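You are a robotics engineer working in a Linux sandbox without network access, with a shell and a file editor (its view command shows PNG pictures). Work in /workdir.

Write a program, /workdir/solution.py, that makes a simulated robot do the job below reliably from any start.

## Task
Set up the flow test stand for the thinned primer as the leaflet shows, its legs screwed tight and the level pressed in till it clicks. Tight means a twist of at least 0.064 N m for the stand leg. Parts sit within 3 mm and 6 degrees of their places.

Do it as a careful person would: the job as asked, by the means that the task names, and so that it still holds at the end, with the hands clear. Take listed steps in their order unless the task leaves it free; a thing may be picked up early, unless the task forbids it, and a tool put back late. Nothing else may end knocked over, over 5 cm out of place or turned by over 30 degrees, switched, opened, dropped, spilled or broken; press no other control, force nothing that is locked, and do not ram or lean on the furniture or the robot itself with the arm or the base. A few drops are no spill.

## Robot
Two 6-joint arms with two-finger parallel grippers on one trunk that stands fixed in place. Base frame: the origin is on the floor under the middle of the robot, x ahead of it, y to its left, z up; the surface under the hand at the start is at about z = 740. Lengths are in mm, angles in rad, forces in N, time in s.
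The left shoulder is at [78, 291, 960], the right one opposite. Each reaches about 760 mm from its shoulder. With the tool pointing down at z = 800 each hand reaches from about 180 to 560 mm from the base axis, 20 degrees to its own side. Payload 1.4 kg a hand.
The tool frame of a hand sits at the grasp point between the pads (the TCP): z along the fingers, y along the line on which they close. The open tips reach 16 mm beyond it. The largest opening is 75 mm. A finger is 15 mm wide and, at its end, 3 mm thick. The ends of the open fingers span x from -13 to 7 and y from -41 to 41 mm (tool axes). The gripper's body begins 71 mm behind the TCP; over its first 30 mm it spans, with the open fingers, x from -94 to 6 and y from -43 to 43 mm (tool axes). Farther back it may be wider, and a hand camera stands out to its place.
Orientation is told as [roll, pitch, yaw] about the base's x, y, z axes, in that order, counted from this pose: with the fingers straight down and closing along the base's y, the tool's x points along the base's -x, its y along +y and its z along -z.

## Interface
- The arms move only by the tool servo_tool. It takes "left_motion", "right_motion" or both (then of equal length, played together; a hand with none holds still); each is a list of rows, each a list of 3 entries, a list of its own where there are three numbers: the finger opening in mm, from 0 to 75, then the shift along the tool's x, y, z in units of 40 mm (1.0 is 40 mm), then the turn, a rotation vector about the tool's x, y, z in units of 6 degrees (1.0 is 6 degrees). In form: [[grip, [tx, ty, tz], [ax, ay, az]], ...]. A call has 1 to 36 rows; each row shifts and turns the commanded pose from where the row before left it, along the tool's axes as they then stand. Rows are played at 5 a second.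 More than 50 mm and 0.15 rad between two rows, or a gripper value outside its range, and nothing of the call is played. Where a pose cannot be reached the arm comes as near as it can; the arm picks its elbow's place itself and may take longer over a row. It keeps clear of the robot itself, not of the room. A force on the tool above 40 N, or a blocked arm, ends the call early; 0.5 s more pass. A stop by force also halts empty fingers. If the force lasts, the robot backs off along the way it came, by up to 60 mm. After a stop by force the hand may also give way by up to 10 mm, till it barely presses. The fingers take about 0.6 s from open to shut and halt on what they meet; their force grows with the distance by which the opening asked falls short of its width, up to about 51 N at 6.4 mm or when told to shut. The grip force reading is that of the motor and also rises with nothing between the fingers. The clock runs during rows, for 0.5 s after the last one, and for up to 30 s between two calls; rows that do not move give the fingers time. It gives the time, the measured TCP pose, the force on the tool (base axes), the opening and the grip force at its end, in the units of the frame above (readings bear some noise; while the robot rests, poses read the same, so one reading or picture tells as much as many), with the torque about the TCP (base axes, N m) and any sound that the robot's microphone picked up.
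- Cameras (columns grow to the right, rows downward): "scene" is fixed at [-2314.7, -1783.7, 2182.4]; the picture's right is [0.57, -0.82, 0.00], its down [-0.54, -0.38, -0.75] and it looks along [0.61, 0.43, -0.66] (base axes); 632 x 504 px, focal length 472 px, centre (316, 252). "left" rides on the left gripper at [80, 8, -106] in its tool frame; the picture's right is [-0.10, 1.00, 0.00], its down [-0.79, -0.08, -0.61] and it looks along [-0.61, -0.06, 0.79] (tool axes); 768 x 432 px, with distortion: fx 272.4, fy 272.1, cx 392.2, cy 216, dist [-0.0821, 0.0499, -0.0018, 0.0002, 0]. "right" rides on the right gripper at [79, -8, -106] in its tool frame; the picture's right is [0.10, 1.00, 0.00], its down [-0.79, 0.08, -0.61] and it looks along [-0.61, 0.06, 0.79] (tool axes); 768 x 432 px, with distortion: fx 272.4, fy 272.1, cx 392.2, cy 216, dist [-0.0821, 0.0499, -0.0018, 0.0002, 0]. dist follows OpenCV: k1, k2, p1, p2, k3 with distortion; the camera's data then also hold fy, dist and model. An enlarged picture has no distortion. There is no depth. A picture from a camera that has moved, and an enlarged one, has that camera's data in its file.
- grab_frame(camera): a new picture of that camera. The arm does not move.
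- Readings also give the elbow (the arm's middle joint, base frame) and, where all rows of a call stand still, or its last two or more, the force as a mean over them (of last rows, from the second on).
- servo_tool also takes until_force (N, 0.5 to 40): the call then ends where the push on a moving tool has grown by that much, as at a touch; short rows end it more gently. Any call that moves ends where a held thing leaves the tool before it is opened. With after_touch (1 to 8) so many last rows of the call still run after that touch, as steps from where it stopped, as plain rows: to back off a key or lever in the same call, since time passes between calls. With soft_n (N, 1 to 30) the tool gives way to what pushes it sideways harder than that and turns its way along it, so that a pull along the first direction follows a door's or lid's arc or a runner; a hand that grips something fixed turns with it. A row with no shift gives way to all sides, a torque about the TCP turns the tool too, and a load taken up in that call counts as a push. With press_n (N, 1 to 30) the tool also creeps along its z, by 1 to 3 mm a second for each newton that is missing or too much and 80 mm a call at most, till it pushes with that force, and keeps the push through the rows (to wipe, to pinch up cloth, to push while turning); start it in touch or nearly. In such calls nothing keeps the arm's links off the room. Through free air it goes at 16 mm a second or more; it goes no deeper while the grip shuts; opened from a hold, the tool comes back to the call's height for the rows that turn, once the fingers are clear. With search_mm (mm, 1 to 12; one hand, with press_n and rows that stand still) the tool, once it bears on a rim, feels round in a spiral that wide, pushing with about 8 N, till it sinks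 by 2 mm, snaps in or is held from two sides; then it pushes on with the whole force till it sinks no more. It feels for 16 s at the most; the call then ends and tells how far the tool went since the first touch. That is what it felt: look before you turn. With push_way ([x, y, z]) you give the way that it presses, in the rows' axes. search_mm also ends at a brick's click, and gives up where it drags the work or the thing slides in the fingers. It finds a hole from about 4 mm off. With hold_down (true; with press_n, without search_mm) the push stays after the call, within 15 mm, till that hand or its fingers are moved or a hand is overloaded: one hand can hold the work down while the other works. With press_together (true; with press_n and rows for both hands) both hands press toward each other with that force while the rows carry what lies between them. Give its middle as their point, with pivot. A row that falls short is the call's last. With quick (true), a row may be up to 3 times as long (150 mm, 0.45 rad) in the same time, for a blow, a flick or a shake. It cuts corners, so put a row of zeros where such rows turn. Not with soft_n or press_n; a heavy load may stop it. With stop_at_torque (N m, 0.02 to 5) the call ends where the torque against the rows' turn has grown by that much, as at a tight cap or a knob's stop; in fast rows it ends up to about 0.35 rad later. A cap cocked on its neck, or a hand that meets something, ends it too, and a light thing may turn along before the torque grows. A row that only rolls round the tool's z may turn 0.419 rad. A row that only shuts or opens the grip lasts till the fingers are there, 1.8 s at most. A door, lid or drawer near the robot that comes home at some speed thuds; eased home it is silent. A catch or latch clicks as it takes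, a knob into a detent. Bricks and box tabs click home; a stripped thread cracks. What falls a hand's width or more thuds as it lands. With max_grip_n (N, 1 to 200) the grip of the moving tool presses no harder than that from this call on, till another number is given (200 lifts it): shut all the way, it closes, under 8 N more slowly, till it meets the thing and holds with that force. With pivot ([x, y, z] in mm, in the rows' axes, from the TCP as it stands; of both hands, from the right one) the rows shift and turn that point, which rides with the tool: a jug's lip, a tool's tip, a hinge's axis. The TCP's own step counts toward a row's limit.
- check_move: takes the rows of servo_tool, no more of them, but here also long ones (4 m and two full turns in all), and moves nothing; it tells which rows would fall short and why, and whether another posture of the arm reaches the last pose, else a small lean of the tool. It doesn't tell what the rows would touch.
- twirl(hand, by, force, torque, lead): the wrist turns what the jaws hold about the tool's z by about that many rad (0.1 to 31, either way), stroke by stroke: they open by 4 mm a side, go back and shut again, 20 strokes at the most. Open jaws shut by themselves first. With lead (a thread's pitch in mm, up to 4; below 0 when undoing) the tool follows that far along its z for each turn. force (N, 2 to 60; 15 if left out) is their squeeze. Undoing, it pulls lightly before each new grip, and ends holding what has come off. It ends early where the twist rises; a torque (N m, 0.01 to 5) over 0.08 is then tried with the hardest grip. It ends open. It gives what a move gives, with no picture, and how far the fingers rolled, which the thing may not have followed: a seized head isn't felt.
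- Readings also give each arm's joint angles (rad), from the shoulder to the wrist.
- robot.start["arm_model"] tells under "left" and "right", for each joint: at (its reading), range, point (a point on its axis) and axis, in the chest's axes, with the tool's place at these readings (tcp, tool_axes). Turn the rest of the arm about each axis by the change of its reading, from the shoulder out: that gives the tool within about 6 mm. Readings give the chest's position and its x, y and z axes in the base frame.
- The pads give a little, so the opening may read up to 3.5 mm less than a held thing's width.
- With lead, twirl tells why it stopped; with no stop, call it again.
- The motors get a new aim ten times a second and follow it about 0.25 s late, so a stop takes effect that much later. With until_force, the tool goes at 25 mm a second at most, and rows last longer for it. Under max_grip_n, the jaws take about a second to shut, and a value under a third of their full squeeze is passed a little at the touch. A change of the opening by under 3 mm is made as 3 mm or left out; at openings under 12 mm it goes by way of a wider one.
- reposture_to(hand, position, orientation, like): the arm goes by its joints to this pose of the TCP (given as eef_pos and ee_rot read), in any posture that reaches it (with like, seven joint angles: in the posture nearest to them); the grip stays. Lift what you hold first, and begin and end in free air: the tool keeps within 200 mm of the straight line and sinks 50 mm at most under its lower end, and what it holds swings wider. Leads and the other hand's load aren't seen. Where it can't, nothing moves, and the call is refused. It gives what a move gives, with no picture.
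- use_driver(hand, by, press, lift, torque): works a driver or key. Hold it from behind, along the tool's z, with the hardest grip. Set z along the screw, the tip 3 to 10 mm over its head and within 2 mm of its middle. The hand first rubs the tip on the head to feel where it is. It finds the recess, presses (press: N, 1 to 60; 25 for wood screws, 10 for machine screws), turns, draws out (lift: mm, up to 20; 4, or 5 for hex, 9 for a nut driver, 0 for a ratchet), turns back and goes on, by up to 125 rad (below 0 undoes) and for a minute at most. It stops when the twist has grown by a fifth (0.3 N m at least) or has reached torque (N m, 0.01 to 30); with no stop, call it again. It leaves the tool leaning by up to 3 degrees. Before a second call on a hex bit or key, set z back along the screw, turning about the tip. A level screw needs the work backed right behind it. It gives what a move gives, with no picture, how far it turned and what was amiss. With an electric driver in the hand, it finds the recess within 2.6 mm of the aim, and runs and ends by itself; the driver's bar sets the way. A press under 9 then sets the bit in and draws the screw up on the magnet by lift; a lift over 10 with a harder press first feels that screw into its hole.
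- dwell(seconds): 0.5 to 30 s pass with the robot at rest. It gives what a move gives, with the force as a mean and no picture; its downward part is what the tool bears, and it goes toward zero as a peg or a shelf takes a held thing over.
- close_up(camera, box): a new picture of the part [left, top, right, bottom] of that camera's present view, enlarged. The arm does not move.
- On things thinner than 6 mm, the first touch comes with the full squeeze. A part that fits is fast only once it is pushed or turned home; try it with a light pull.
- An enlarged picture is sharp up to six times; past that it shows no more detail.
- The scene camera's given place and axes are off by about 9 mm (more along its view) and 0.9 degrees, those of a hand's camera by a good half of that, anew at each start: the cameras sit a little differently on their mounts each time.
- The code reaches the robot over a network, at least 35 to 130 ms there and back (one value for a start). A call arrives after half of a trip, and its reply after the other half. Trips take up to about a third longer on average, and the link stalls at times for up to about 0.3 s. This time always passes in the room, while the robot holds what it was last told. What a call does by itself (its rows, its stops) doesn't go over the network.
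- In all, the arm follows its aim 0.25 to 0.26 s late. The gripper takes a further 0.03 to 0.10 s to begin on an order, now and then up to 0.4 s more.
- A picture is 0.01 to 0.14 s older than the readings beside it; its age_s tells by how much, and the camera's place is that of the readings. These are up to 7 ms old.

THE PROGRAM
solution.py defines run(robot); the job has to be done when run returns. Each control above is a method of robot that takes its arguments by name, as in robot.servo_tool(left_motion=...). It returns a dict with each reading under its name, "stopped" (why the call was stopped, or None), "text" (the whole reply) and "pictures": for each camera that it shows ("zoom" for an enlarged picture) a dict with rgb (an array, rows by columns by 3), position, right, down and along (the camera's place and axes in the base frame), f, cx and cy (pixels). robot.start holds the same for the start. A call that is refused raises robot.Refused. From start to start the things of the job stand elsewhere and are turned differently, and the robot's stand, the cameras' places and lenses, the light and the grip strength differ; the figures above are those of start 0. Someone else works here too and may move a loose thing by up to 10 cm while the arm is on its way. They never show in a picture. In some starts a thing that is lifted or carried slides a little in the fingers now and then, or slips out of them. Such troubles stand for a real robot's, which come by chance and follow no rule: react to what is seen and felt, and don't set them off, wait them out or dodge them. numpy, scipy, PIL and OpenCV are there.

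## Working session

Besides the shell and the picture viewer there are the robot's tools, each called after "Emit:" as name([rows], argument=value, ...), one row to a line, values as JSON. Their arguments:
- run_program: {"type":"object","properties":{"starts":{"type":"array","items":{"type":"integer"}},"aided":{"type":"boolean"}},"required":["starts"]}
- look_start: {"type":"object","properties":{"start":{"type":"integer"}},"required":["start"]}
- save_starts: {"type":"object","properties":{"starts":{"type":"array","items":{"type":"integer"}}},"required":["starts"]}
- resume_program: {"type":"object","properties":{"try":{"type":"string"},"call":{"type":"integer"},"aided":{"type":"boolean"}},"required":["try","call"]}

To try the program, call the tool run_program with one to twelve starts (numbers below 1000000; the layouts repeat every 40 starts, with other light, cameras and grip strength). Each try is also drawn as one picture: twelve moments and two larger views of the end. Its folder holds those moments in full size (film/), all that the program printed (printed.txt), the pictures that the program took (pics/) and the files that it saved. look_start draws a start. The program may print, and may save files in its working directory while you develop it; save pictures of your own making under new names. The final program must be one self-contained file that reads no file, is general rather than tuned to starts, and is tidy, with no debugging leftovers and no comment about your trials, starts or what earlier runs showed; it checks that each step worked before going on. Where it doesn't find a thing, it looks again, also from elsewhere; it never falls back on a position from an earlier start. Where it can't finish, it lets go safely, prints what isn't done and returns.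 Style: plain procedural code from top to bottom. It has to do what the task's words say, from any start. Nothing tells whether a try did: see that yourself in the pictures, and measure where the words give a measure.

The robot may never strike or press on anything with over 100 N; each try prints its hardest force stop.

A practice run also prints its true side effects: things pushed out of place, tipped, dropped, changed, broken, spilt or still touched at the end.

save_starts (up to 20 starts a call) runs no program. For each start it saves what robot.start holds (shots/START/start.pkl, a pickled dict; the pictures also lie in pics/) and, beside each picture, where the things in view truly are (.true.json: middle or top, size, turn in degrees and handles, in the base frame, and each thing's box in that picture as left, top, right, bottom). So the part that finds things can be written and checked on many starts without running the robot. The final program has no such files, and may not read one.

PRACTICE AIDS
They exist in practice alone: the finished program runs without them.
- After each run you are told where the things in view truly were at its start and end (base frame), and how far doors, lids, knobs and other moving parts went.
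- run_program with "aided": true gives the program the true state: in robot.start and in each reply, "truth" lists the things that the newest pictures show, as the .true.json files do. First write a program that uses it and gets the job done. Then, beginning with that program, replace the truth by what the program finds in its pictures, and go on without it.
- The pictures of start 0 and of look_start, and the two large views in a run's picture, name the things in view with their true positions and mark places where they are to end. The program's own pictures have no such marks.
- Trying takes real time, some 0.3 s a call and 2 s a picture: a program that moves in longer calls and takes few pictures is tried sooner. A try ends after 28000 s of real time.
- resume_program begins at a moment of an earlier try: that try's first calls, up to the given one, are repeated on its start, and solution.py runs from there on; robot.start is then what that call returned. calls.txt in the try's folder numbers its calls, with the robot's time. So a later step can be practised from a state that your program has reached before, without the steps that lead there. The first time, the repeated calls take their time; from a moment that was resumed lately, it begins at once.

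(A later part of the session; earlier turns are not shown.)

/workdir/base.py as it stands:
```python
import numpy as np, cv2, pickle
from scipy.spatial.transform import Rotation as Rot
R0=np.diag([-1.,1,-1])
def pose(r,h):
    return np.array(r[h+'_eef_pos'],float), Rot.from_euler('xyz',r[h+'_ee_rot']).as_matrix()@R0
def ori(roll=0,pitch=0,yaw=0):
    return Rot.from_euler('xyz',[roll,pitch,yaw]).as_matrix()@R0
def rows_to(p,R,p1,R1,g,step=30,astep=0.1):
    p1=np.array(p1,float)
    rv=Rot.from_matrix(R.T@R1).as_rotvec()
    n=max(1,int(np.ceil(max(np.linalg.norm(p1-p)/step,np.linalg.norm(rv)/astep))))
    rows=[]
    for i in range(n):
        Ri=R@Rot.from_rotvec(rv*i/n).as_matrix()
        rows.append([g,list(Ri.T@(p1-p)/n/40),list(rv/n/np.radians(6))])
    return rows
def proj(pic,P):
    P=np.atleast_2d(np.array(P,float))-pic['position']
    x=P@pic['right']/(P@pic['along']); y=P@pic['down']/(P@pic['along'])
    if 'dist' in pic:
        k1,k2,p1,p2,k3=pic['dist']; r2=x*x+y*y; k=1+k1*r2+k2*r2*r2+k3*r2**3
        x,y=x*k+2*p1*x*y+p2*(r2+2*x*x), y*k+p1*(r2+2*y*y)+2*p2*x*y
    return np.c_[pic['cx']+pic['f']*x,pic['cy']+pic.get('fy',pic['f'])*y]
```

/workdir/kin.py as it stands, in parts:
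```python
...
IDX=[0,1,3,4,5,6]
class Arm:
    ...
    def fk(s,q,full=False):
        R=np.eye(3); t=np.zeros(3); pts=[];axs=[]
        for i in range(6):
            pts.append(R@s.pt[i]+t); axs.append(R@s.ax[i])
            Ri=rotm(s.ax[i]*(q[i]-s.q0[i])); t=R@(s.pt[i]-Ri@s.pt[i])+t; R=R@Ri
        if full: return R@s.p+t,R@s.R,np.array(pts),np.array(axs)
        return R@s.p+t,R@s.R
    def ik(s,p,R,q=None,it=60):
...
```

Emit:
run_program(starts=[0])

```text
start 0: the program ran to its end; ended at 70 s after 70 calls; force stops 0; side effects: none; picture: runs/005_start0/film.png
truly, at the start (base frame, mm): catch beaker middle [367.0, 371.0, 770.0], turned -125.0 degrees; cup ring middle [490.0, 190.0, 763.0], turned -90.0 degrees; flow cup middle [520.0, -171.0, 773.0], turned 72.0 degrees; paint sieve middle [406.0, -295.0, 758.0], turned 61.0 degrees; stopwatch middle [369.0, -47.0, 749.0], turned 68.0 degrees; stand leg middle [330.0, 240.0, 808.0], turned -90.0 degrees; stand leg middle [330.0, 190.0, 808.0], turned -90.0 degrees; stand leg middle [330.0, 140.0, 808.0], turned -90.0 degrees; bubble level middle [270.0, -86.0, 750.0], turned 101.0 degrees; air cap middle [400.0, -455.0, 767.0], turned -90.0 degrees; nozzle seal middle [325.0, -460.0, 757.0], turned -90.0 degrees
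truly, at the end (base frame, mm): catch beaker middle [367.0, 371.0, 770.0], turned -125.0 degrees; cup ring middle [490.0, 190.0, 763.0], turned -90.0 degrees; flow cup middle [520.0, -171.0, 773.0], turned 72.0 degrees; paint sieve middle [406.0, -295.0, 758.0], turned 61.0 degrees; stopwatch middle [369.0, -47.0, 749.0], turned 68.0 degrees; stand leg middle [330.0, 240.0, 808.0], turned -90.0 degrees; stand leg middle [330.0, 190.0, 808.0], turned -90.0 degrees; stand leg middle [330.0, 140.0, 808.0], turned -90.0 degrees; bubble level middle [270.0, -86.0, 750.0], turned 101.0 degrees; leaflet middle [715.0, 95.0, 873.0], turned -98.0 degrees; air cap middle [400.0, -455.0, 767.0], turned -90.0 degrees; nozzle seal middle [325.0, -460.0, 757.0], turned -90.0 degrees
2.  -2.4 -3.5] [0.38 0.52 0.14] [1.7, -0.2, 0.3] [0.0, 0.03, 0.05] [0.454, 0.483, 0.0, 1.386, 0.785, 1.6, 0.049] None 46.6
[480. 100. 950.] err [ 1.8 -1.8 -3.9] [0.52 0.59 0.25] [1.3, -0.7, 0.2] [0.03, -0.01, 0.03] [0.452, 0.482, 0.0, 1.388, 0.785, 1.6, 0.049] None 48.0
[480.  80. 950.] err [0.7 2.4 2.9] [-0.23 -0.28 -0.06] [-2.3, 0.7, 0.3] [-0.01, 0.02, -0.01] [0.485, 0.487, 0.0, 1.358, 0.791, 1.609, 0.075] None 48.7
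[480.  80. 950.] err [0.  1.  3.1] [-0.27 -0.26 -0.2 ] [-0.8, 0.8, -0.9] [0.01, -0.04, -0.03] [0.487, 0.487, 0.0, 1.358, 0.791, 1.609, 0.075] None 50.1
[480.  80. 970.] err [0.6 1.1 1.5] [-0.27 -0.26 -0.2 ] [-2.6, 1.3, -0.4] [0.0, 0.04, 0.0] [0.487, 0.49, 0.0, 1.281, 0.866, 1.609, 0.075] None 51.0
[480.  80. 970.] err [0.7 0.9 2. ] [-0.36 -0.34 -0.17] [-1.2, 0.9, -0.1] [0.03, -0.01, 0.03] [0.487, 0.49, 0.0, 1.279, 0.866, 1.609, 0.075] None 52.4
[480.  80. 950.] err [1.8 0.  7.9] [-0.54 -0.64 -0.14] [0.8, 0.0, 0.4] [0.01, 0.05, 0.0] [0.487, 0.489, 0.0, 1.339, 0.801, 1.609, 0.075] None 53.2
[480.  80. 950.] err [1.7 0.  7.6] [-0.45 -0.68 -0.08] [-0.1, 0.0, 0.6] [-0.01, 0.03, -0.01] [0.487, 0.49, 0.0, 1.339, 0.803, 1.609, 0.075] None 54.5
[500.  80. 950.] err [-1.4 -1.3  0.9] [-0.13 -0.32  0.23] [-1.2, 0.2, -0.7] [-0.01, -0.03, -0.02] [0.473, 0.564, 0.0, 1.251, 0.822, 1.607, 0.068] None 57.1
[480.  80. 950.] err [ 1.5  0.3 -4.1] [ 0.15  0.62 -0.17] [1.8, -1.3, -0.4] [-0.03, 0.03, 0.0] [0.487, 0.513, 0.0, 1.34, 0.801, 1.609, 0.075] None 59.7
[480. 100. 950.] err [-0.5 -2.5 -4. ] [0.48 0.48 0.25] [1.3, -0.9, 0.4] [0.0, 0.03, 0.01] [0.457, 0.473, 0.0, 1.401, 0.78, 1.604, 0.052] None 62.2
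[480.  80. 950.] err [0.2 2.3 1.6] [-0.32 -0.24 -0.11] [-2.4, 1.6, -1.6] [-0.02, 0.01, 0.0] [0.483, 0.485, 0.0, 1.367, 0.784, 1.607, 0.073] None 64.8
[480.  80. 970.] err [ 0.8 -0.2  1.9] [-0.41 -0.32 -0.2 ] [-2.5, 0.9, -0.8] [0.0, -0.03, -0.02] [0.487, 0.492, 0.0, 1.278, 0.867, 1.607, 0.077] None 67.4
[480.  80. 950.] err [ 1.  -0.3  6.5] [-0.41 -0.32 -0.14] [0.1, 0.1, 0.9] [-0.02, 0.01, 0.0] [0.489, 0.492, 0.0, 1.339, 0.803, 1.607, 0.077] None 69.9
{'stopped': None, 'text': "left hand would fall short: row 3, 4, 5, 6, 7, 8 (row 3: the arm can't take that pose from this posture; short by 27.0 mm and 0.07 rad; no clear posture reaches the last pose from here)", 'left hand would fall short': "row 3, 4, 5, 6, 7, 8 (row 3: the arm can't take that pose from this posture; short by 27.0 mm and 0.07 rad; no clear posture reaches the last pose from here)", 'pictures': {}}
```

```bash
cd /workdir; head -56 runs/005_start0/printed.txt
```

```text
[480.  80. 950.] err [-5.5  2.5  2.7] [0.15 0.62 0.58] [-1.1, 1.3, 0.2] [-0.01, 0.03, 0.05] [0.492, 0.483, 0.0, 1.36, 0.812, 1.616, 0.091] None 2.2
[480.  80. 950.] err [-3.9  1.7  3.3] [-0.    0.25  0.46] [-1.1, 0.4, -0.3] [-0.01, 0.01, -0.01] [0.49, 0.483, 0.0, 1.36, 0.806, 1.616, 0.089] None 3.0
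[480.  80. 950.] err [-3.9  1.6  3.3] [-0.    0.25  0.46] [-0.7, 0.5, -0.5] [0.0, 0.04, 0.04] [0.49, 0.483, 0.0, 1.36, 0.806, 1.616, 0.087] None 4.7
[481.  80. 950.] err [-4.7  1.9  2.5] [0.04 0.36 0.35] [-1.7, 0.6, 0.0] [-0.02, 0.0, 0.02] [0.49, 0.485, 0.0, 1.36, 0.806, 1.616, 0.087] None 5.5
[482.  80. 950.] err [-4.8  1.6  1.5] [0.08 0.46 0.35] [-1.9, 0.1, -0.5] [-0.01, -0.01, 0.05] [0.49, 0.489, 0.0, 1.356, 0.805, 1.616, 0.087] None 6.2
[483.  80. 950.] err [-4.7  1.3  1.3] [0.13 0.32 0.4 ] [-1.4, -0.1, -0.6] [0.04, 0.0, 0.04] [0.49, 0.494, 0.0, 1.351, 0.805, 1.616, 0.086] None 7.0
[484.  80. 950.] err [-4.1  0.8  0.5] [0.13 0.32 0.29] [-1.2, 0.1, -1.0] [0.0, 0.02, 0.02] [0.489, 0.501, 0.0, 1.344, 0.805, 1.616, 0.084] None 7.8
[485.  80. 950.] err [-3.3  0.6  1.4] [0.07 0.16 0.29] [-0.3, 0.9, -1.4] [-0.02, 0.02, 0.02] [0.489, 0.504, 0.0, 1.337, 0.805, 1.616, 0.082] None 8.5
[486.  80. 950.] err [-2.7  0.1  1.4] [0.02 0.05 0.34] [-2.9, 0.3, -0.1] [-0.02, 0.01, 0.01] [0.487, 0.51, 0.0, 1.33, 0.805, 1.616, 0.08] None 9.3
[487.  80. 950.] err [-2.6  0.5  2.3] [-0.07 -0.16  0.34] [-2.7, 1.0, -0.3] [0.01, -0.02, 0.0] [0.485, 0.51, 0.0, 1.328, 0.805, 1.614, 0.08] None 10.1
[488.  80. 950.] err [-2.3 -0.1  3.1] [-0.09 -0.34  0.26] [-0.6, 0.2, -0.9] [-0.01, 0.01, 0.0] [0.485, 0.511, 0.0, 1.321, 0.805, 1.614, 0.077] None 10.9
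[487.  80. 950.] err [-1.3  0.   3. ] [-0.09 -0.34  0.26] [-1.2, 0.4, -0.1] [0.02, -0.01, 0.0] [0.485, 0.513, 0.0, 1.319, 0.805, 1.614, 0.079] None 11.7
[486.  80. 950.] err [-0.3 -0.1  3.1] [-0.09 -0.34  0.26] [-0.6, 0.6, -0.1] [0.0, 0.01, 0.05] [0.485, 0.511, 0.0, 1.321, 0.805, 1.614, 0.079] None 12.5
[485.  80. 950.] err [ 0.5 -0.2  3.1] [-0.09 -0.34  0.26] [0.1, 0.0, -0.5] [-0.03, 0.01, 0.01] [0.485, 0.511, 0.0, 1.321, 0.805, 1.614, 0.079] None 13.2
[484.  80. 950.] err [0.3 0.  1.3] [ 0.07 -0.09  0.17] [1.5, -0.3, 0.3] [0.0, 0.0, 0.01] [0.487, 0.511, 0.0, 1.326, 0.805, 1.616, 0.079] None 14.0
[483.  80. 950.] err [1.2 0.  1.2] [ 0.07 -0.09  0.17] [0.8, -0.5, 0.5] [0.02, 0.02, 0.02] [0.487, 0.511, 0.0, 1.326, 0.805, 1.616, 0.079] None 14.8
[482.  80. 950.] err [1.6 0.  0. ] [0.14 0.07 0.17] [0.3, 0.0, -0.2] [-0.01, 0.0, -0.05] [0.487, 0.511, 0.0, 1.33, 0.803, 1.616, 0.079] None 15.5
[481.  80. 950.] err [ 2.2 -0.1 -0.2] [0.14 0.07 0.11] [-0.1, -0.7, 0.1] [-0.01, -0.02, 0.01] [0.489, 0.511, 0.0, 1.332, 0.805, 1.616, 0.079] None 16.3
[480.  80. 950.] err [ 1.   0.3 -2.9] [0.43 0.5  0.11] [1.5, -1.2, 0.6] [0.02, 0.01, -0.05] [0.49, 0.511, 0.0, 1.342, 0.803, 1.616, 0.079] None 17.1
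[480.  81. 950.] err [ 0.4  0.  -3.3] [0.48 0.61 0.11] [1.4, -0.9, 0.0] [-0.05, 0.02, -0.01] [0.489, 0.508, 0.0, 1.346, 0.801, 1.616, 0.079] None 17.8
[480.  82. 950.] err [ 0.7 -0.6 -3.6] [0.48 0.61 0.11] [1.3, -0.8, 0.5] [-0.01, 0.02, -0.01] [0.487, 0.51, 0.0, 1.347, 0.799, 1.614, 0.079] None 18.6
[480.  83. 950.] err [ 0.4 -0.6 -3.9] [0.48 0.61 0.22] [1.2, 0.2, 1.3] [-0.02, 0.03, 0.04] [0.485, 0.506, 0.0, 1.351, 0.799, 1.614, 0.079] None 19.4
[480.  84. 950.] err [ 0.4 -1.1 -3.5] [0.38 0.52 0.2 ] [1.7, -1.7, -0.1] [0.01, 0.03, 0.02] [0.485, 0.504, 0.0, 1.351, 0.799, 1.614, 0.077] None 20.1
[480.  85. 950.] err [ 0.4 -2.1 -3.6] [0.43 0.63 0.2 ] [1.8, -1.1, 0.4] [0.02, 0.01, 0.03] [0.485, 0.504, 0.0, 1.353, 0.799, 1.614, 0.077] None 20.9
[480.  86. 950.] err [ 0.4 -1.6 -4. ] [0.43 0.63 0.2 ] [0.8, -1.4, 0.3] [0.0, 0.0, 0.0] [0.482, 0.503, 0.0, 1.358, 0.796, 1.614, 0.075] None 21.6
[480.  87. 950.] err [ 0.2 -2.4 -3.8] [0.43 0.63 0.2 ] [2.4, -1.5, 0.1] [0.02, 0.0, 0.01] [0.482, 0.501, 0.0, 1.36, 0.796, 1.614, 0.075] None 22.4
[480.  88. 950.] err [ 0.  -1.1 -3.9] [0.52 0.59 0.36] [1.1, -0.8, 0.9] [0.03, 0.0, 0.02] [0.478, 0.497, 0.0, 1.365, 0.794, 1.614, 0.072] None 23.2
[480.  87. 950.] err [ 0.  -0.1 -4. ] [0.52 0.59 0.36] [2.0, -1.7, 0.2] [0.01, -0.02, 0.01] [0.478, 0.497, 0.0, 1.365, 0.794, 1.614, 0.072] None 23.9
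[480.  86. 950.] err [-0.1  0.6 -4.4] [0.52 0.59 0.25] [0.6, -1.7, 0.7] [0.03, -0.01, 0.0] [0.48, 0.497, 0.0, 1.367, 0.792, 1.614, 0.073] None 24.7
[480.  85. 950.] err [-0.6  1.1 -4.3] [0.52 0.59 0.25] [0.7, -0.4, 0.3] [-0.02, 0.0, -0.01] [0.48, 0.497, 0.0, 1.367, 0.794, 1.614, 0.073] None 25.5
[480.  84. 950.] err [-0.7  1.9 -4.4] [0.52 0.59 0.25] [-0.3, 0.6, -0.5] [0.01, 0.01, -0.01] [0.482, 0.497, 0.0, 1.367, 0.794, 1.614, 0.073] None 26.2
[480.  83. 950.] err [-0.8  1.9 -4.3] [0.52 0.59 0.14] [0.0, 1.1, -0.3] [0.0, 0.02, 0.04] [0.483, 0.497, 0.0, 1.367, 0.792, 1.614, 0.073] None 27.0
[480.  82. 950.] err [-1.   2.5 -4.2] [0.52 0.59 0.08] [0.6, -0.4, -0.5] [0.01, 0.03, -0.02] [0.483, 0.497, 0.0, 1.367, 0.792, 1.614, 0.073] None 27.8
[480.  81. 950.] err [-1.2  3.2 -4.3] [0.52 0.59 0.08] [-0.9, 0.6, -0.1] [0.0, 0.01, 0.0] [0.485, 0.497, 0.0, 1.365, 0.792, 1.614, 0.073] None 28.5
[480.  80. 950.] err [-1.5  3.7 -4.2] [0.52 0.59 0.08] [-0.8, 0.6, 0.1] [0.01, 0.0, -0.02] [0.485, 0.497, 0.0, 1.365, 0.792, 1.614, 0.075] None 29.3
[480.  80. 951.] err [-0.5  3.2 -4.1] [0.46 0.43 0.08] [-1.8, 0.5, -0.5] [-0.01, -0.02, -0.01] [0.485, 0.497, 0.0, 1.361, 0.792, 1.614, 0.075] None 30.1
[480.  80. 952.] err [-0.6  3.  -4.9] [0.36 0.34 0.05] [0.1, 0.1, -0.1] [-0.02, -0.01, 0.0] [0.487, 0.497, 0.0, 1.361, 0.792, 1.614, 0.075] None 30.8
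[480.  80. 953.] err [ 0.2  2.5 -4.2] [ 0.27  0.26 -0.03] [-1.4, 0.7, -1.6] [0.03, -0.03, 0.01] [0.487, 0.497, 0.0, 1.354, 0.796, 1.614, 0.075] None 31.6
[480.  80. 954.] err [-0.7  2.2 -5.4] [0.36 0.34 0.05] [-1.0, 0.5, -0.2] [-0.03, -0.02, 0.01] [0.487, 0.497, 0.0, 1.354, 0.798, 1.614, 0.075] None 32.4
[480.  80. 955.] err [-0.5  2.1 -4.8] [0.36 0.34 0.05] [-1.2, 0.8, -0.2] [0.01, -0.02, -0.03] [0.487, 0.497, 0.0, 1.349, 0.805, 1.614, 0.075] None 33.1
[480.  80. 956.] err [-0.6  2.  -4.6] [0.36 0.34 0.05] [-0.3, -0.2, -1.1] [-0.03, 0.01, -0.04] [0.487, 0.497, 0.0, 1.346, 0.808, 1.614, 0.075] None 33.9
[480.  80. 957.] err [-0.5  2.1 -4.7] [0.36 0.34 0.05] [-0.7, 0.5, 0.3] [-0.02, -0.01, -0.01] [0.487, 0.497, 0.0, 1.34, 0.812, 1.614, 0.075] None 34.7
[480.  80. 958.] err [-0.3  1.8 -4.2] [0.32 0.24 0.05] [0.2, 0.6, -0.7] [0.0, -0.02, -0.04] [0.489, 0.497, 0.0, 1.337, 0.817, 1.614, 0.075] None 35.4
[480.  80. 957.] err [-0.7  0.9 -3.1] [0.32 0.24 0.05] [0.1, -0.1, 0.2] [-0.01, -0.02, 0.01] [0.49, 0.497, 0.0, 1.337, 0.815, 1.616, 0.077] None 36.2
[480.  80. 956.] err [-0.7  1.  -2.1] [0.32 0.24 0.05] [-0.3, -0.4, 0.0] [0.05, -0.01, -0.01] [0.49, 0.497, 0.0, 1.337, 0.815, 1.614, 0.077] None 37.0
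[480.  80. 955.] err [-0.7  0.9 -1.1] [0.32 0.24 0.05] [1.4, -0.1, -0.3] [0.03, 0.02, -0.02] [0.49, 0.497, 0.0, 1.337, 0.815, 1.614, 0.077] None 37.7
[480.  80. 954.] err [-0.5  1.2 -0.2] [0.32 0.24 0.05] [0.8, 0.1, 0.5] [0.04, 0.01, 0.01] [0.489, 0.497, 0.0, 1.337, 0.815, 1.614, 0.077] None 38.5
[480.  80. 953.] err [-0.5  1.3  0.8] [0.32 0.24 0.05] [-0.1, 0.2, 0.1] [-0.01, 0.0, -0.02] [0.489, 0.497, 0.0, 1.337, 0.815, 1.614, 0.077] None 39.3
[480.  80. 952.] err [0.  0.6 1.5] [ 0.21  0.1  -0.03] [1.7, -0.1, 0.4] [0.01, 0.05, 0.0] [0.49, 0.497, 0.0, 1.339, 0.81, 1.616, 0.077] None 40.0
[480.  80. 951.] err [0.6 0.5 2.8] [ 0.11  0.01 -0.  ] [-0.4, -0.3, 0.1] [0.0, 0.03, 0.03] [0.489, 0.497, 0.0, 1.339, 0.808, 1.614, 0.077] None 40.8
[480.  80. 950.] err [1.  0.  3.7] [ 0.05 -0.14 -0.  ] [-0.1, 0.5, 0.4] [0.04, 0.01, -0.02] [0.49, 0.497, 0.0, 1.339, 0.805, 1.616, 0.077] None 41.5
[500.  80. 950.] err [-2.5 -3.3  1.9] [-0.04 -0.36  0.06] [-2.5, 1.6, 0.0] [0.0, -0.04, 0.01] [0.48, 0.565, 0.0, 1.244, 0.827, 1.613, 0.07] None 42.3
[500.  80. 950.] err [-1.5 -2.1  2. ] [ 0.01 -0.38  0.31] [-1.3, 0.9, -0.9] [0.0, -0.01, 0.05] [0.476, 0.565, 0.0, 1.244, 0.827, 1.613, 0.07] None 43.7
[480.  80. 950.] err [ 3.2  0.4 -6.1] [0.54 0.77 0.11] [1.9, -1.5, 1.1] [0.02, 0.0, -0.01] [0.487, 0.525, 0.0, 1.332, 0.805, 1.614, 0.077] None 44.5
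[480.  80. 950.] err [ 3.   0.3 -6.1] [0.49 0.91 0.05] [1.7, -0.9, -0.1] [0.0, -0.03, -0.03] [0.487, 0.525, 0.0, 1.332, 0.805, 1.614, 0.077] None 45.8
[480. 100. 950.] err [ 2.  -2.4 -3.5] [0.38 0.52 0.14] [1.7, -0.2, 0.3] [0.0, 0.03, 0.05] [0.454, 0.483, 0.0, 1.386, 0.785, 1.6, 0.049] None 46.6
```

```bash
cd /workdir; cat base.py > lib0.py; sed -n '/^def rotm/,/^if __name__/p' kin.py | grep -v '^if __name__' >> lib0.py; cat >> lib0.py <<'E'
np.set_printoptions(precision=2,suppress=True,linewidth=200)
class Bot:
    def __init__(s,robot):
        s.robot=robot; s.r=robot.start; s.A={h:Arm(robot.start,h) for h in ('left','right')}
        s.q={h:s.A[h].ik(*pose(s.r,h),np.array(s.r[h+'_joint angles'])[IDX])[0] for h in s.A}; s.g={h:75 for h in s.A}; s.log=[]
    def rows(s,h,qs,g):
        A=s.A[h]; rows=[]; q=s.q[h]
        for q1 in qs:
            n=1
            while True:
                P=[A.fk(q+(q1-q)*i/n) for i in range(n+1)]
                if all(np.linalg.norm(a[0]-b[0])<35 and Rot.from_matrix(a[1].T@b[1]).magnitude()<0.12 for a,b in zip(P,P[1:])): break
                n+=1
            for a,b in zip(P,P[1:]): rows.append([g,list(a[1].T@(b[0]-a[0])/40),list(Rot.from_matrix(a[1].T@b[1]).as_rotvec()/np.radians(6))])
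            q=q1
        s.q[h]=q
        return rows
    def go(s,h,p,R,g=None,**kw):
        if g is not None: s.g[h]=g
        q,e=s.A[h].ik(np.array(p,float),R,s.q[h])
        if e>1: print('UNREACHABLE',h,p,e); return False
        rows=s.rows(h,[q],s.g[h])+[[s.g[h],[0,0,0],[0,0,0]]]
        for i in range(0,len(rows),36):
            s.r=s.robot.servo_tool(**{h+'_motion':rows[i:i+36]},**kw)
            if s.r['stopped']: print('STOP',s.r['stopped'])
        return True
    def pic(s,h,tag=''):
        r=s.robot.grab_frame(camera=h); p=r['pictures'][h]
        s.log.append(dict(h=h,tag=tag,pic=p,r={k:v for k,v in s.r.items() if k!='pictures'},qc=s.q[h].copy(),truth=r.get('truth')))
        return p
    def zoom(s,h,pic,P,w,tag=''):
        u,v=proj(pic,P)[0]
        hh=w*0.5625
        u=np.clip(u,w/2,768-w/2); v=np.clip(v,hh/2,432-hh/2)
        r=s.robot.close_up(camera=h,box=[int(u-w/2),int(v-hh/2),int(u+w/2),int(v+hh/2)]); p=r['pictures']['zoom']
        s.log.append(dict(h=h,tag='z'+tag,pic=p,r={k:v for k,v in s.r.items() if k!='pictures'},qc=s.q[h].copy()))
        return p
    def save(s):
        pickle.dump(dict(start=s.robot.start,log=s.log),open('log.pkl','wb'))
E
cat lib0.py > solution.py; cat >> solution.py <<'E'
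def run(robot):
    b=Bot(robot)
    b.pic('left'); b.pic('right')
    b.go('right',[250,-380,1000],ori())
    for p,o,zs in [([400,190,1000],(0,0,0),[([330,190,810],300)]),([470,190,930],(0,0,0),[([490,190,763],300)]),([480,190,880],(0,0,0.5),[([490,190,763],384),([445,190,768],128)]),
              ([460,190,960],(0,-0.3,0),[([490,190,763],300)]),([460,60,960],(0,0,-0.5),[([480,-30,750],384)]),([480,0,900],(0,-0.3,-0.6),[([480,0,750],250)]),
              ([470,20,820],(0,-0.1,-0.3),[([480,0,750],384),([532,0,755],128),([454,45,755],128)]),([480,20,880],(0,-0.6,-0.6),[]),([440,0,950],(0,-0.1,-1.2),[]),([400,0,950],(0,0,0.6),[]),
              ([300,60,950],(0,0,-0.4),[]),([330,100,930],(0.3,-0.2,0.7),[([330,190,810],384),([330,140,860],128)]),([300,190,930],(0,-0.2,0),[([330,190,810],384),([330,190,860],128),([330,190,750],128)]),
              ([360,350,920],(0,-0.3,0.3),[([367,371,770],200)]),([400,330,950],(0,0,-1.0),[([330,190,810],384),([490,190,763],250)])]:
        if b.go('left',p,ori(*o)):
            pic=b.pic('left')
            for P,w in zs: b.zoom('left',pic,P,w)
    b.go('left',[250,400,1000],ori())
    for p,o,zs in [([450,-230,950],(0,0,0),[]),([480,-230,860],(0,0,0),[([500,-230,770],384)]),([380,-230,860],(0,0,0),[([380,-230,760],384),([320,-230,760],128)]),([460,-100,940],(0,0,0.5),[]),
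              ([480,-90,820],(0,-0.1,0),[([480,-100,750],300)]),([480,0,900],(0,-0.3,0.6),[]),([480,-20,880],(0,-0.6,0.6),[]),([440,-50,950],(0,-0.1,1.2),[]),([400,-50,950],(0,0,-0.6),[]),
              ([370,-47,830],(0,0,0),[([369,-47,750],200)]),([370,-47,870],(0,-0.5,0.3),[([369,-47,750],200)]),([275,-86,800],(0,-0.2,0.5),[([270,-86,750],128)]),([300,-86,830],(0,-0.6,0.7),[([270,-86,750],128)]),
              ([500,-171,880],(0,-0.5,0.2),[([520,-171,773],200)]),([400,-300,850],(0,-0.3,0),[([406,-295,758],200)]),([400,-450,950],(0,0,0),[]),([300,-250,1000],(0,0,0),[])]:
        if b.go('right',p,ori(*o)):
            pic=b.pic('right')
            for P,w in zs: b.zoom('right',pic,P,w)
    b.save()
E
```

```text
(no output)
```

Emit:
run_program(starts=[0], aided=true)

```text
start 0: the program ran to its end; ended at 63 s after 85 calls; force stops 0; side effects: none; picture: runs/006_start0/film.png
truly, at the start (base frame, mm): catch beaker middle [367.0, 371.0, 770.0], turned -125.0 degrees; cup ring middle [490.0, 190.0, 763.0], turned -90.0 degrees; flow cup middle [520.0, -171.0, 773.0], turned 72.0 degrees; paint sieve middle [406.0, -295.0, 758.0], turned 61.0 degrees; stopwatch middle [369.0, -47.0, 749.0], turned 68.0 degrees; stand leg middle [330.0, 240.0, 808.0], turned -90.0 degrees; stand leg middle [330.0, 190.0, 808.0], turned -90.0 degrees; stand leg middle [330.0, 140.0, 808.0], turned -90.0 degrees; bubble level middle [270.0, -86.0, 750.0], turned 101.0 degrees; air cap middle [400.0, -455.0, 767.0], turned -90.0 degrees; nozzle seal middle [325.0, -460.0, 757.0], turned -90.0 degrees
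truly, at the end (base frame, mm): catch beaker middle [367.0, 371.0, 770.0], turned -125.0 degrees; cup ring middle [490.0, 190.0, 763.0], turned -90.0 degrees; flow cup middle [520.0, -171.0, 773.0], turned 72.0 degrees; paint sieve middle [406.0, -295.0, 758.0], turned 61.0 degrees; stopwatch middle [369.0, -47.0, 749.0], turned 68.0 degrees; stand leg middle [330.0, 240.0, 808.0], turned -90.0 degrees; stand leg middle [330.0, 190.0, 808.0], turned -90.0 degrees; stand leg middle [330.0, 140.0, 808.0], turned -90.0 degrees; bubble level middle [270.0, -86.0, 750.0], turned 101.0 degrees; nozzle seal middle [325.0, -460.0, 757.0], turned -90.0 degrees; air cap middle [400.0, -455.0, 767.0], turned -90.0 degrees; valve stem middle [325.0, -530.0, 773.0], turned -90.0 degrees; air filter middle [485.0, -475.0, 767.0], turned -90.0 degrees; air baffle middle [400.0, -525.0, 752.0], turned -90.0 degrees; valve spring middle [325.0, -595.0, 764.0], turned -90.0 degrees; paint nozzle middle [400.0, -595.0, 767.0], turned -90.0 degrees
UNREACHABLE left [460, 60, 960] 78.63090017519893
UNREACHABLE left [440, 0, 950] 32.49700002478391
UNREACHABLE left [400, 0, 950] 10.125504276746947
UNREACHABLE right [460, -100, 940] 58.88264912359056
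UNREACHABLE right [440, -50, 950] 1.9359933294746463
```

```bash
cd /workdir; ls runs/006_start0; cat > showlog.py <<'E'
import sys,pickle,cv2,numpy as np
# showlog.py run cols scale idx...
L=pickle.load(open(sys.argv[1]+'/log.pkl','rb'))['log']; cols=int(sys.argv[2]); sc=float(sys.argv[3])
if len(sys.argv)==4:
    for i,l in enumerate(L): print(i,l['h'],l['tag'],l['r'][l['h']+'_eef_pos'],l['r'][l['h']+'_ee_rot'],round(l['pic']['f']))
    sys.exit()
ims=[]
for i in map(int,sys.argv[4:]):
    a=L[i]['pic']['rgb'][::-1,::-1,::-1]
    s=min(768/a.shape[1],432/a.shape[0])*sc
    a=cv2.resize(a,None,fx=s,fy=s,interpolation=cv2.INTER_AREA if s<1 else cv2.INTER_CUBIC)
    b=np.zeros((int(432*sc)+1,int(768*sc)+1,3),np.uint8); b[:a.shape[0],:a.shape[1]]=a[:b.shape[0],:b.shape[1]]
    cv2.putText(b,'%d %s'%(i,L[i]['tag']),(3,14),0,0.5,(0,255,255),1)
    ims.append(b)
while len(ims)%cols: ims.append(np.zeros_like(ims[0]))
cv2.imwrite('v/a.png',np.vstack([np.hstack(ims[i:i+cols]) for i in range(0,len(ims),cols)]))
E
python3 showlog.py runs/006_start0 2 1
```

```text
calls.txt
film
film.png
log.pkl
pics
printed.txt
solution.py
0 left  [290.6, 166.0, 1006.1] [0.005, -0.005, -0.003] 272
1 right  [318.0, -98.2, 962.7] [0.011, -0.002, 0.005] 272
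2 left  [400.7, 190.0, 1000.6] [0.002, -0.012, 0.0] 272
3 left z [400.7, 190.0, 1000.6] [0.002, -0.012, 0.0] 676
4 left  [467.0, 189.3, 935.1] [0.005, -0.007, 0.002] 272
5 left z [467.0, 189.3, 935.1] [0.005, -0.007, 0.002] 676
6 left  [481.2, 190.1, 882.9] [-0.002, -0.009, 0.49] 272
7 left z [481.2, 190.1, 882.9] [-0.002, -0.009, 0.49] 528
8 left z [481.2, 190.1, 882.9] [-0.002, -0.009, 0.49] 1568
9 left  [460.3, 190.0, 954.9] [-0.005, -0.288, 0.007] 272
10 left z [460.3, 190.0, 954.9] [-0.005, -0.288, 0.007] 676
11 left  [482.0, 1.4, 905.7] [0.003, -0.307, -0.593] 272
12 left z [482.0, 1.4, 905.7] [0.003, -0.307, -0.593] 811
13 left  [471.8, 15.8, 827.3] [-0.011, -0.119, -0.307] 272
14 left z [471.8, 15.8, 827.3] [-0.011, -0.119, -0.307] 527
15 left z [471.8, 15.8, 827.3] [-0.011, -0.119, -0.307] 1624
16 left z [471.8, 15.8, 827.3] [-0.011, -0.119, -0.307] 1575
17 left  [481.0, 20.0, 876.2] [0.001, -0.586, -0.598] 272
18 left  [301.1, 60.8, 944.3] [0.002, 0.017, -0.403] 272
19 left  [326.9, 98.2, 931.9] [0.288, -0.194, 0.693] 272
20 left z [326.9, 98.2, 931.9] [0.288, -0.194, 0.693] 527
21 left z [326.9, 98.2, 931.9] [0.288, -0.194, 0.693] 1616
22 left  [301.0, 187.9, 929.9] [0.013, -0.195, 0.004] 272
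23 left z [301.0, 187.9, 929.9] [0.013, -0.195, 0.004] 528
24 left z [301.0, 187.9, 929.9] [0.013, -0.195, 0.004] 1616
25 left z [301.0, 187.9, 929.9] [0.013, -0.195, 0.004] 1582
26 left  [354.8, 350.7, 917.7] [0.009, -0.288, 0.302] 272
27 left z [354.8, 350.7, 917.7] [0.009, -0.288, 0.302] 1011
28 left  [399.1, 331.9, 951.5] [0.009, 0.0, -0.988] 272
29 left z [399.1, 331.9, 951.5] [0.009, 0.0, -0.988] 534
30 left z [399.1, 331.9, 951.5] [0.009, 0.0, -0.988] 818
31 right  [448.9, -230.2, 953.3] [0.002, -0.005, 0.004] 272
32 right  [483.4, -226.7, 864.5] [0.004, -0.014, 0.0] 272
33 right z [483.4, -226.7, 864.5] [0.004, -0.014, 0.0] 528
34 right  [382.1, -232.4, 858.2] [-0.002, 0.012, 0.002] 272
35 right z [382.1, -232.4, 858.2] [-0.002, 0.012, 0.002] 528
36 right z [382.1, -232.4, 858.2] [-0.002, 0.012, 0.002] 1558
37 right  [479.1, -89.1, 823.9] [0.009, -0.103, 0.004] 272
38 right z [479.1, -89.1, 823.9] [0.009, -0.103, 0.004] 676
39 right  [480.6, -3.3, 897.8] [-0.005, -0.293, 0.587] 272
40 right  [478.4, -19.8, 875.0] [-0.002, -0.586, 0.599] 272
41 right  [399.1, -48.0, 951.6] [0.005, -0.002, -0.59] 272
42 right  [371.5, -46.5, 835.2] [0.007, -0.007, -0.014] 272
43 right z [371.5, -46.5, 835.2] [0.007, -0.007, -0.014] 1022
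44 right  [370.3, -47.0, 866.4] [0.005, -0.487, 0.291] 272
45 right z [370.3, -47.0, 866.4] [0.005, -0.487, 0.291] 1007
46 right  [278.6, -87.2, 803.6] [0.0, -0.209, 0.487] 272
47 right z [278.6, -87.2, 803.6] [0.0, -0.209, 0.487] 1610
48 right  [300.1, -86.1, 828.9] [-0.004, -0.588, 0.698] 272
49 right z [300.1, -86.1, 828.9] [-0.004, -0.588, 0.698] 1555
50 right  [500.4, -170.3, 882.3] [0.0, -0.508, 0.21] 272
51 right z [500.4, -170.3, 882.3] [0.0, -0.508, 0.21] 1002
52 right  [402.6, -298.0, 848.1] [-0.007, -0.3, 0.0] 272
53 right z [402.6, -298.0, 848.1] [-0.007, -0.3, 0.0] 1019
54 right  [399.3, -450.6, 952.6] [-0.009, -0.007, -0.007] 272
55 right  [305.4, -249.9, 999.1] [0.005, -0.003, 0.005] 272
```

```bash
cd /workdir; python3 showlog.py runs/006_start0 2 1 7 8 10 12 14 15 16 17; cp v/a.png v/b.png; python3 showlog.py runs/006_start0 2 1 20 21 23 24 25 27 29 30;  cp v/a.png v/c.png; python3 showlog.py runs/006_start0 2 1 33 35 38 43 45 47 49 51
```

```text
(no output)
```

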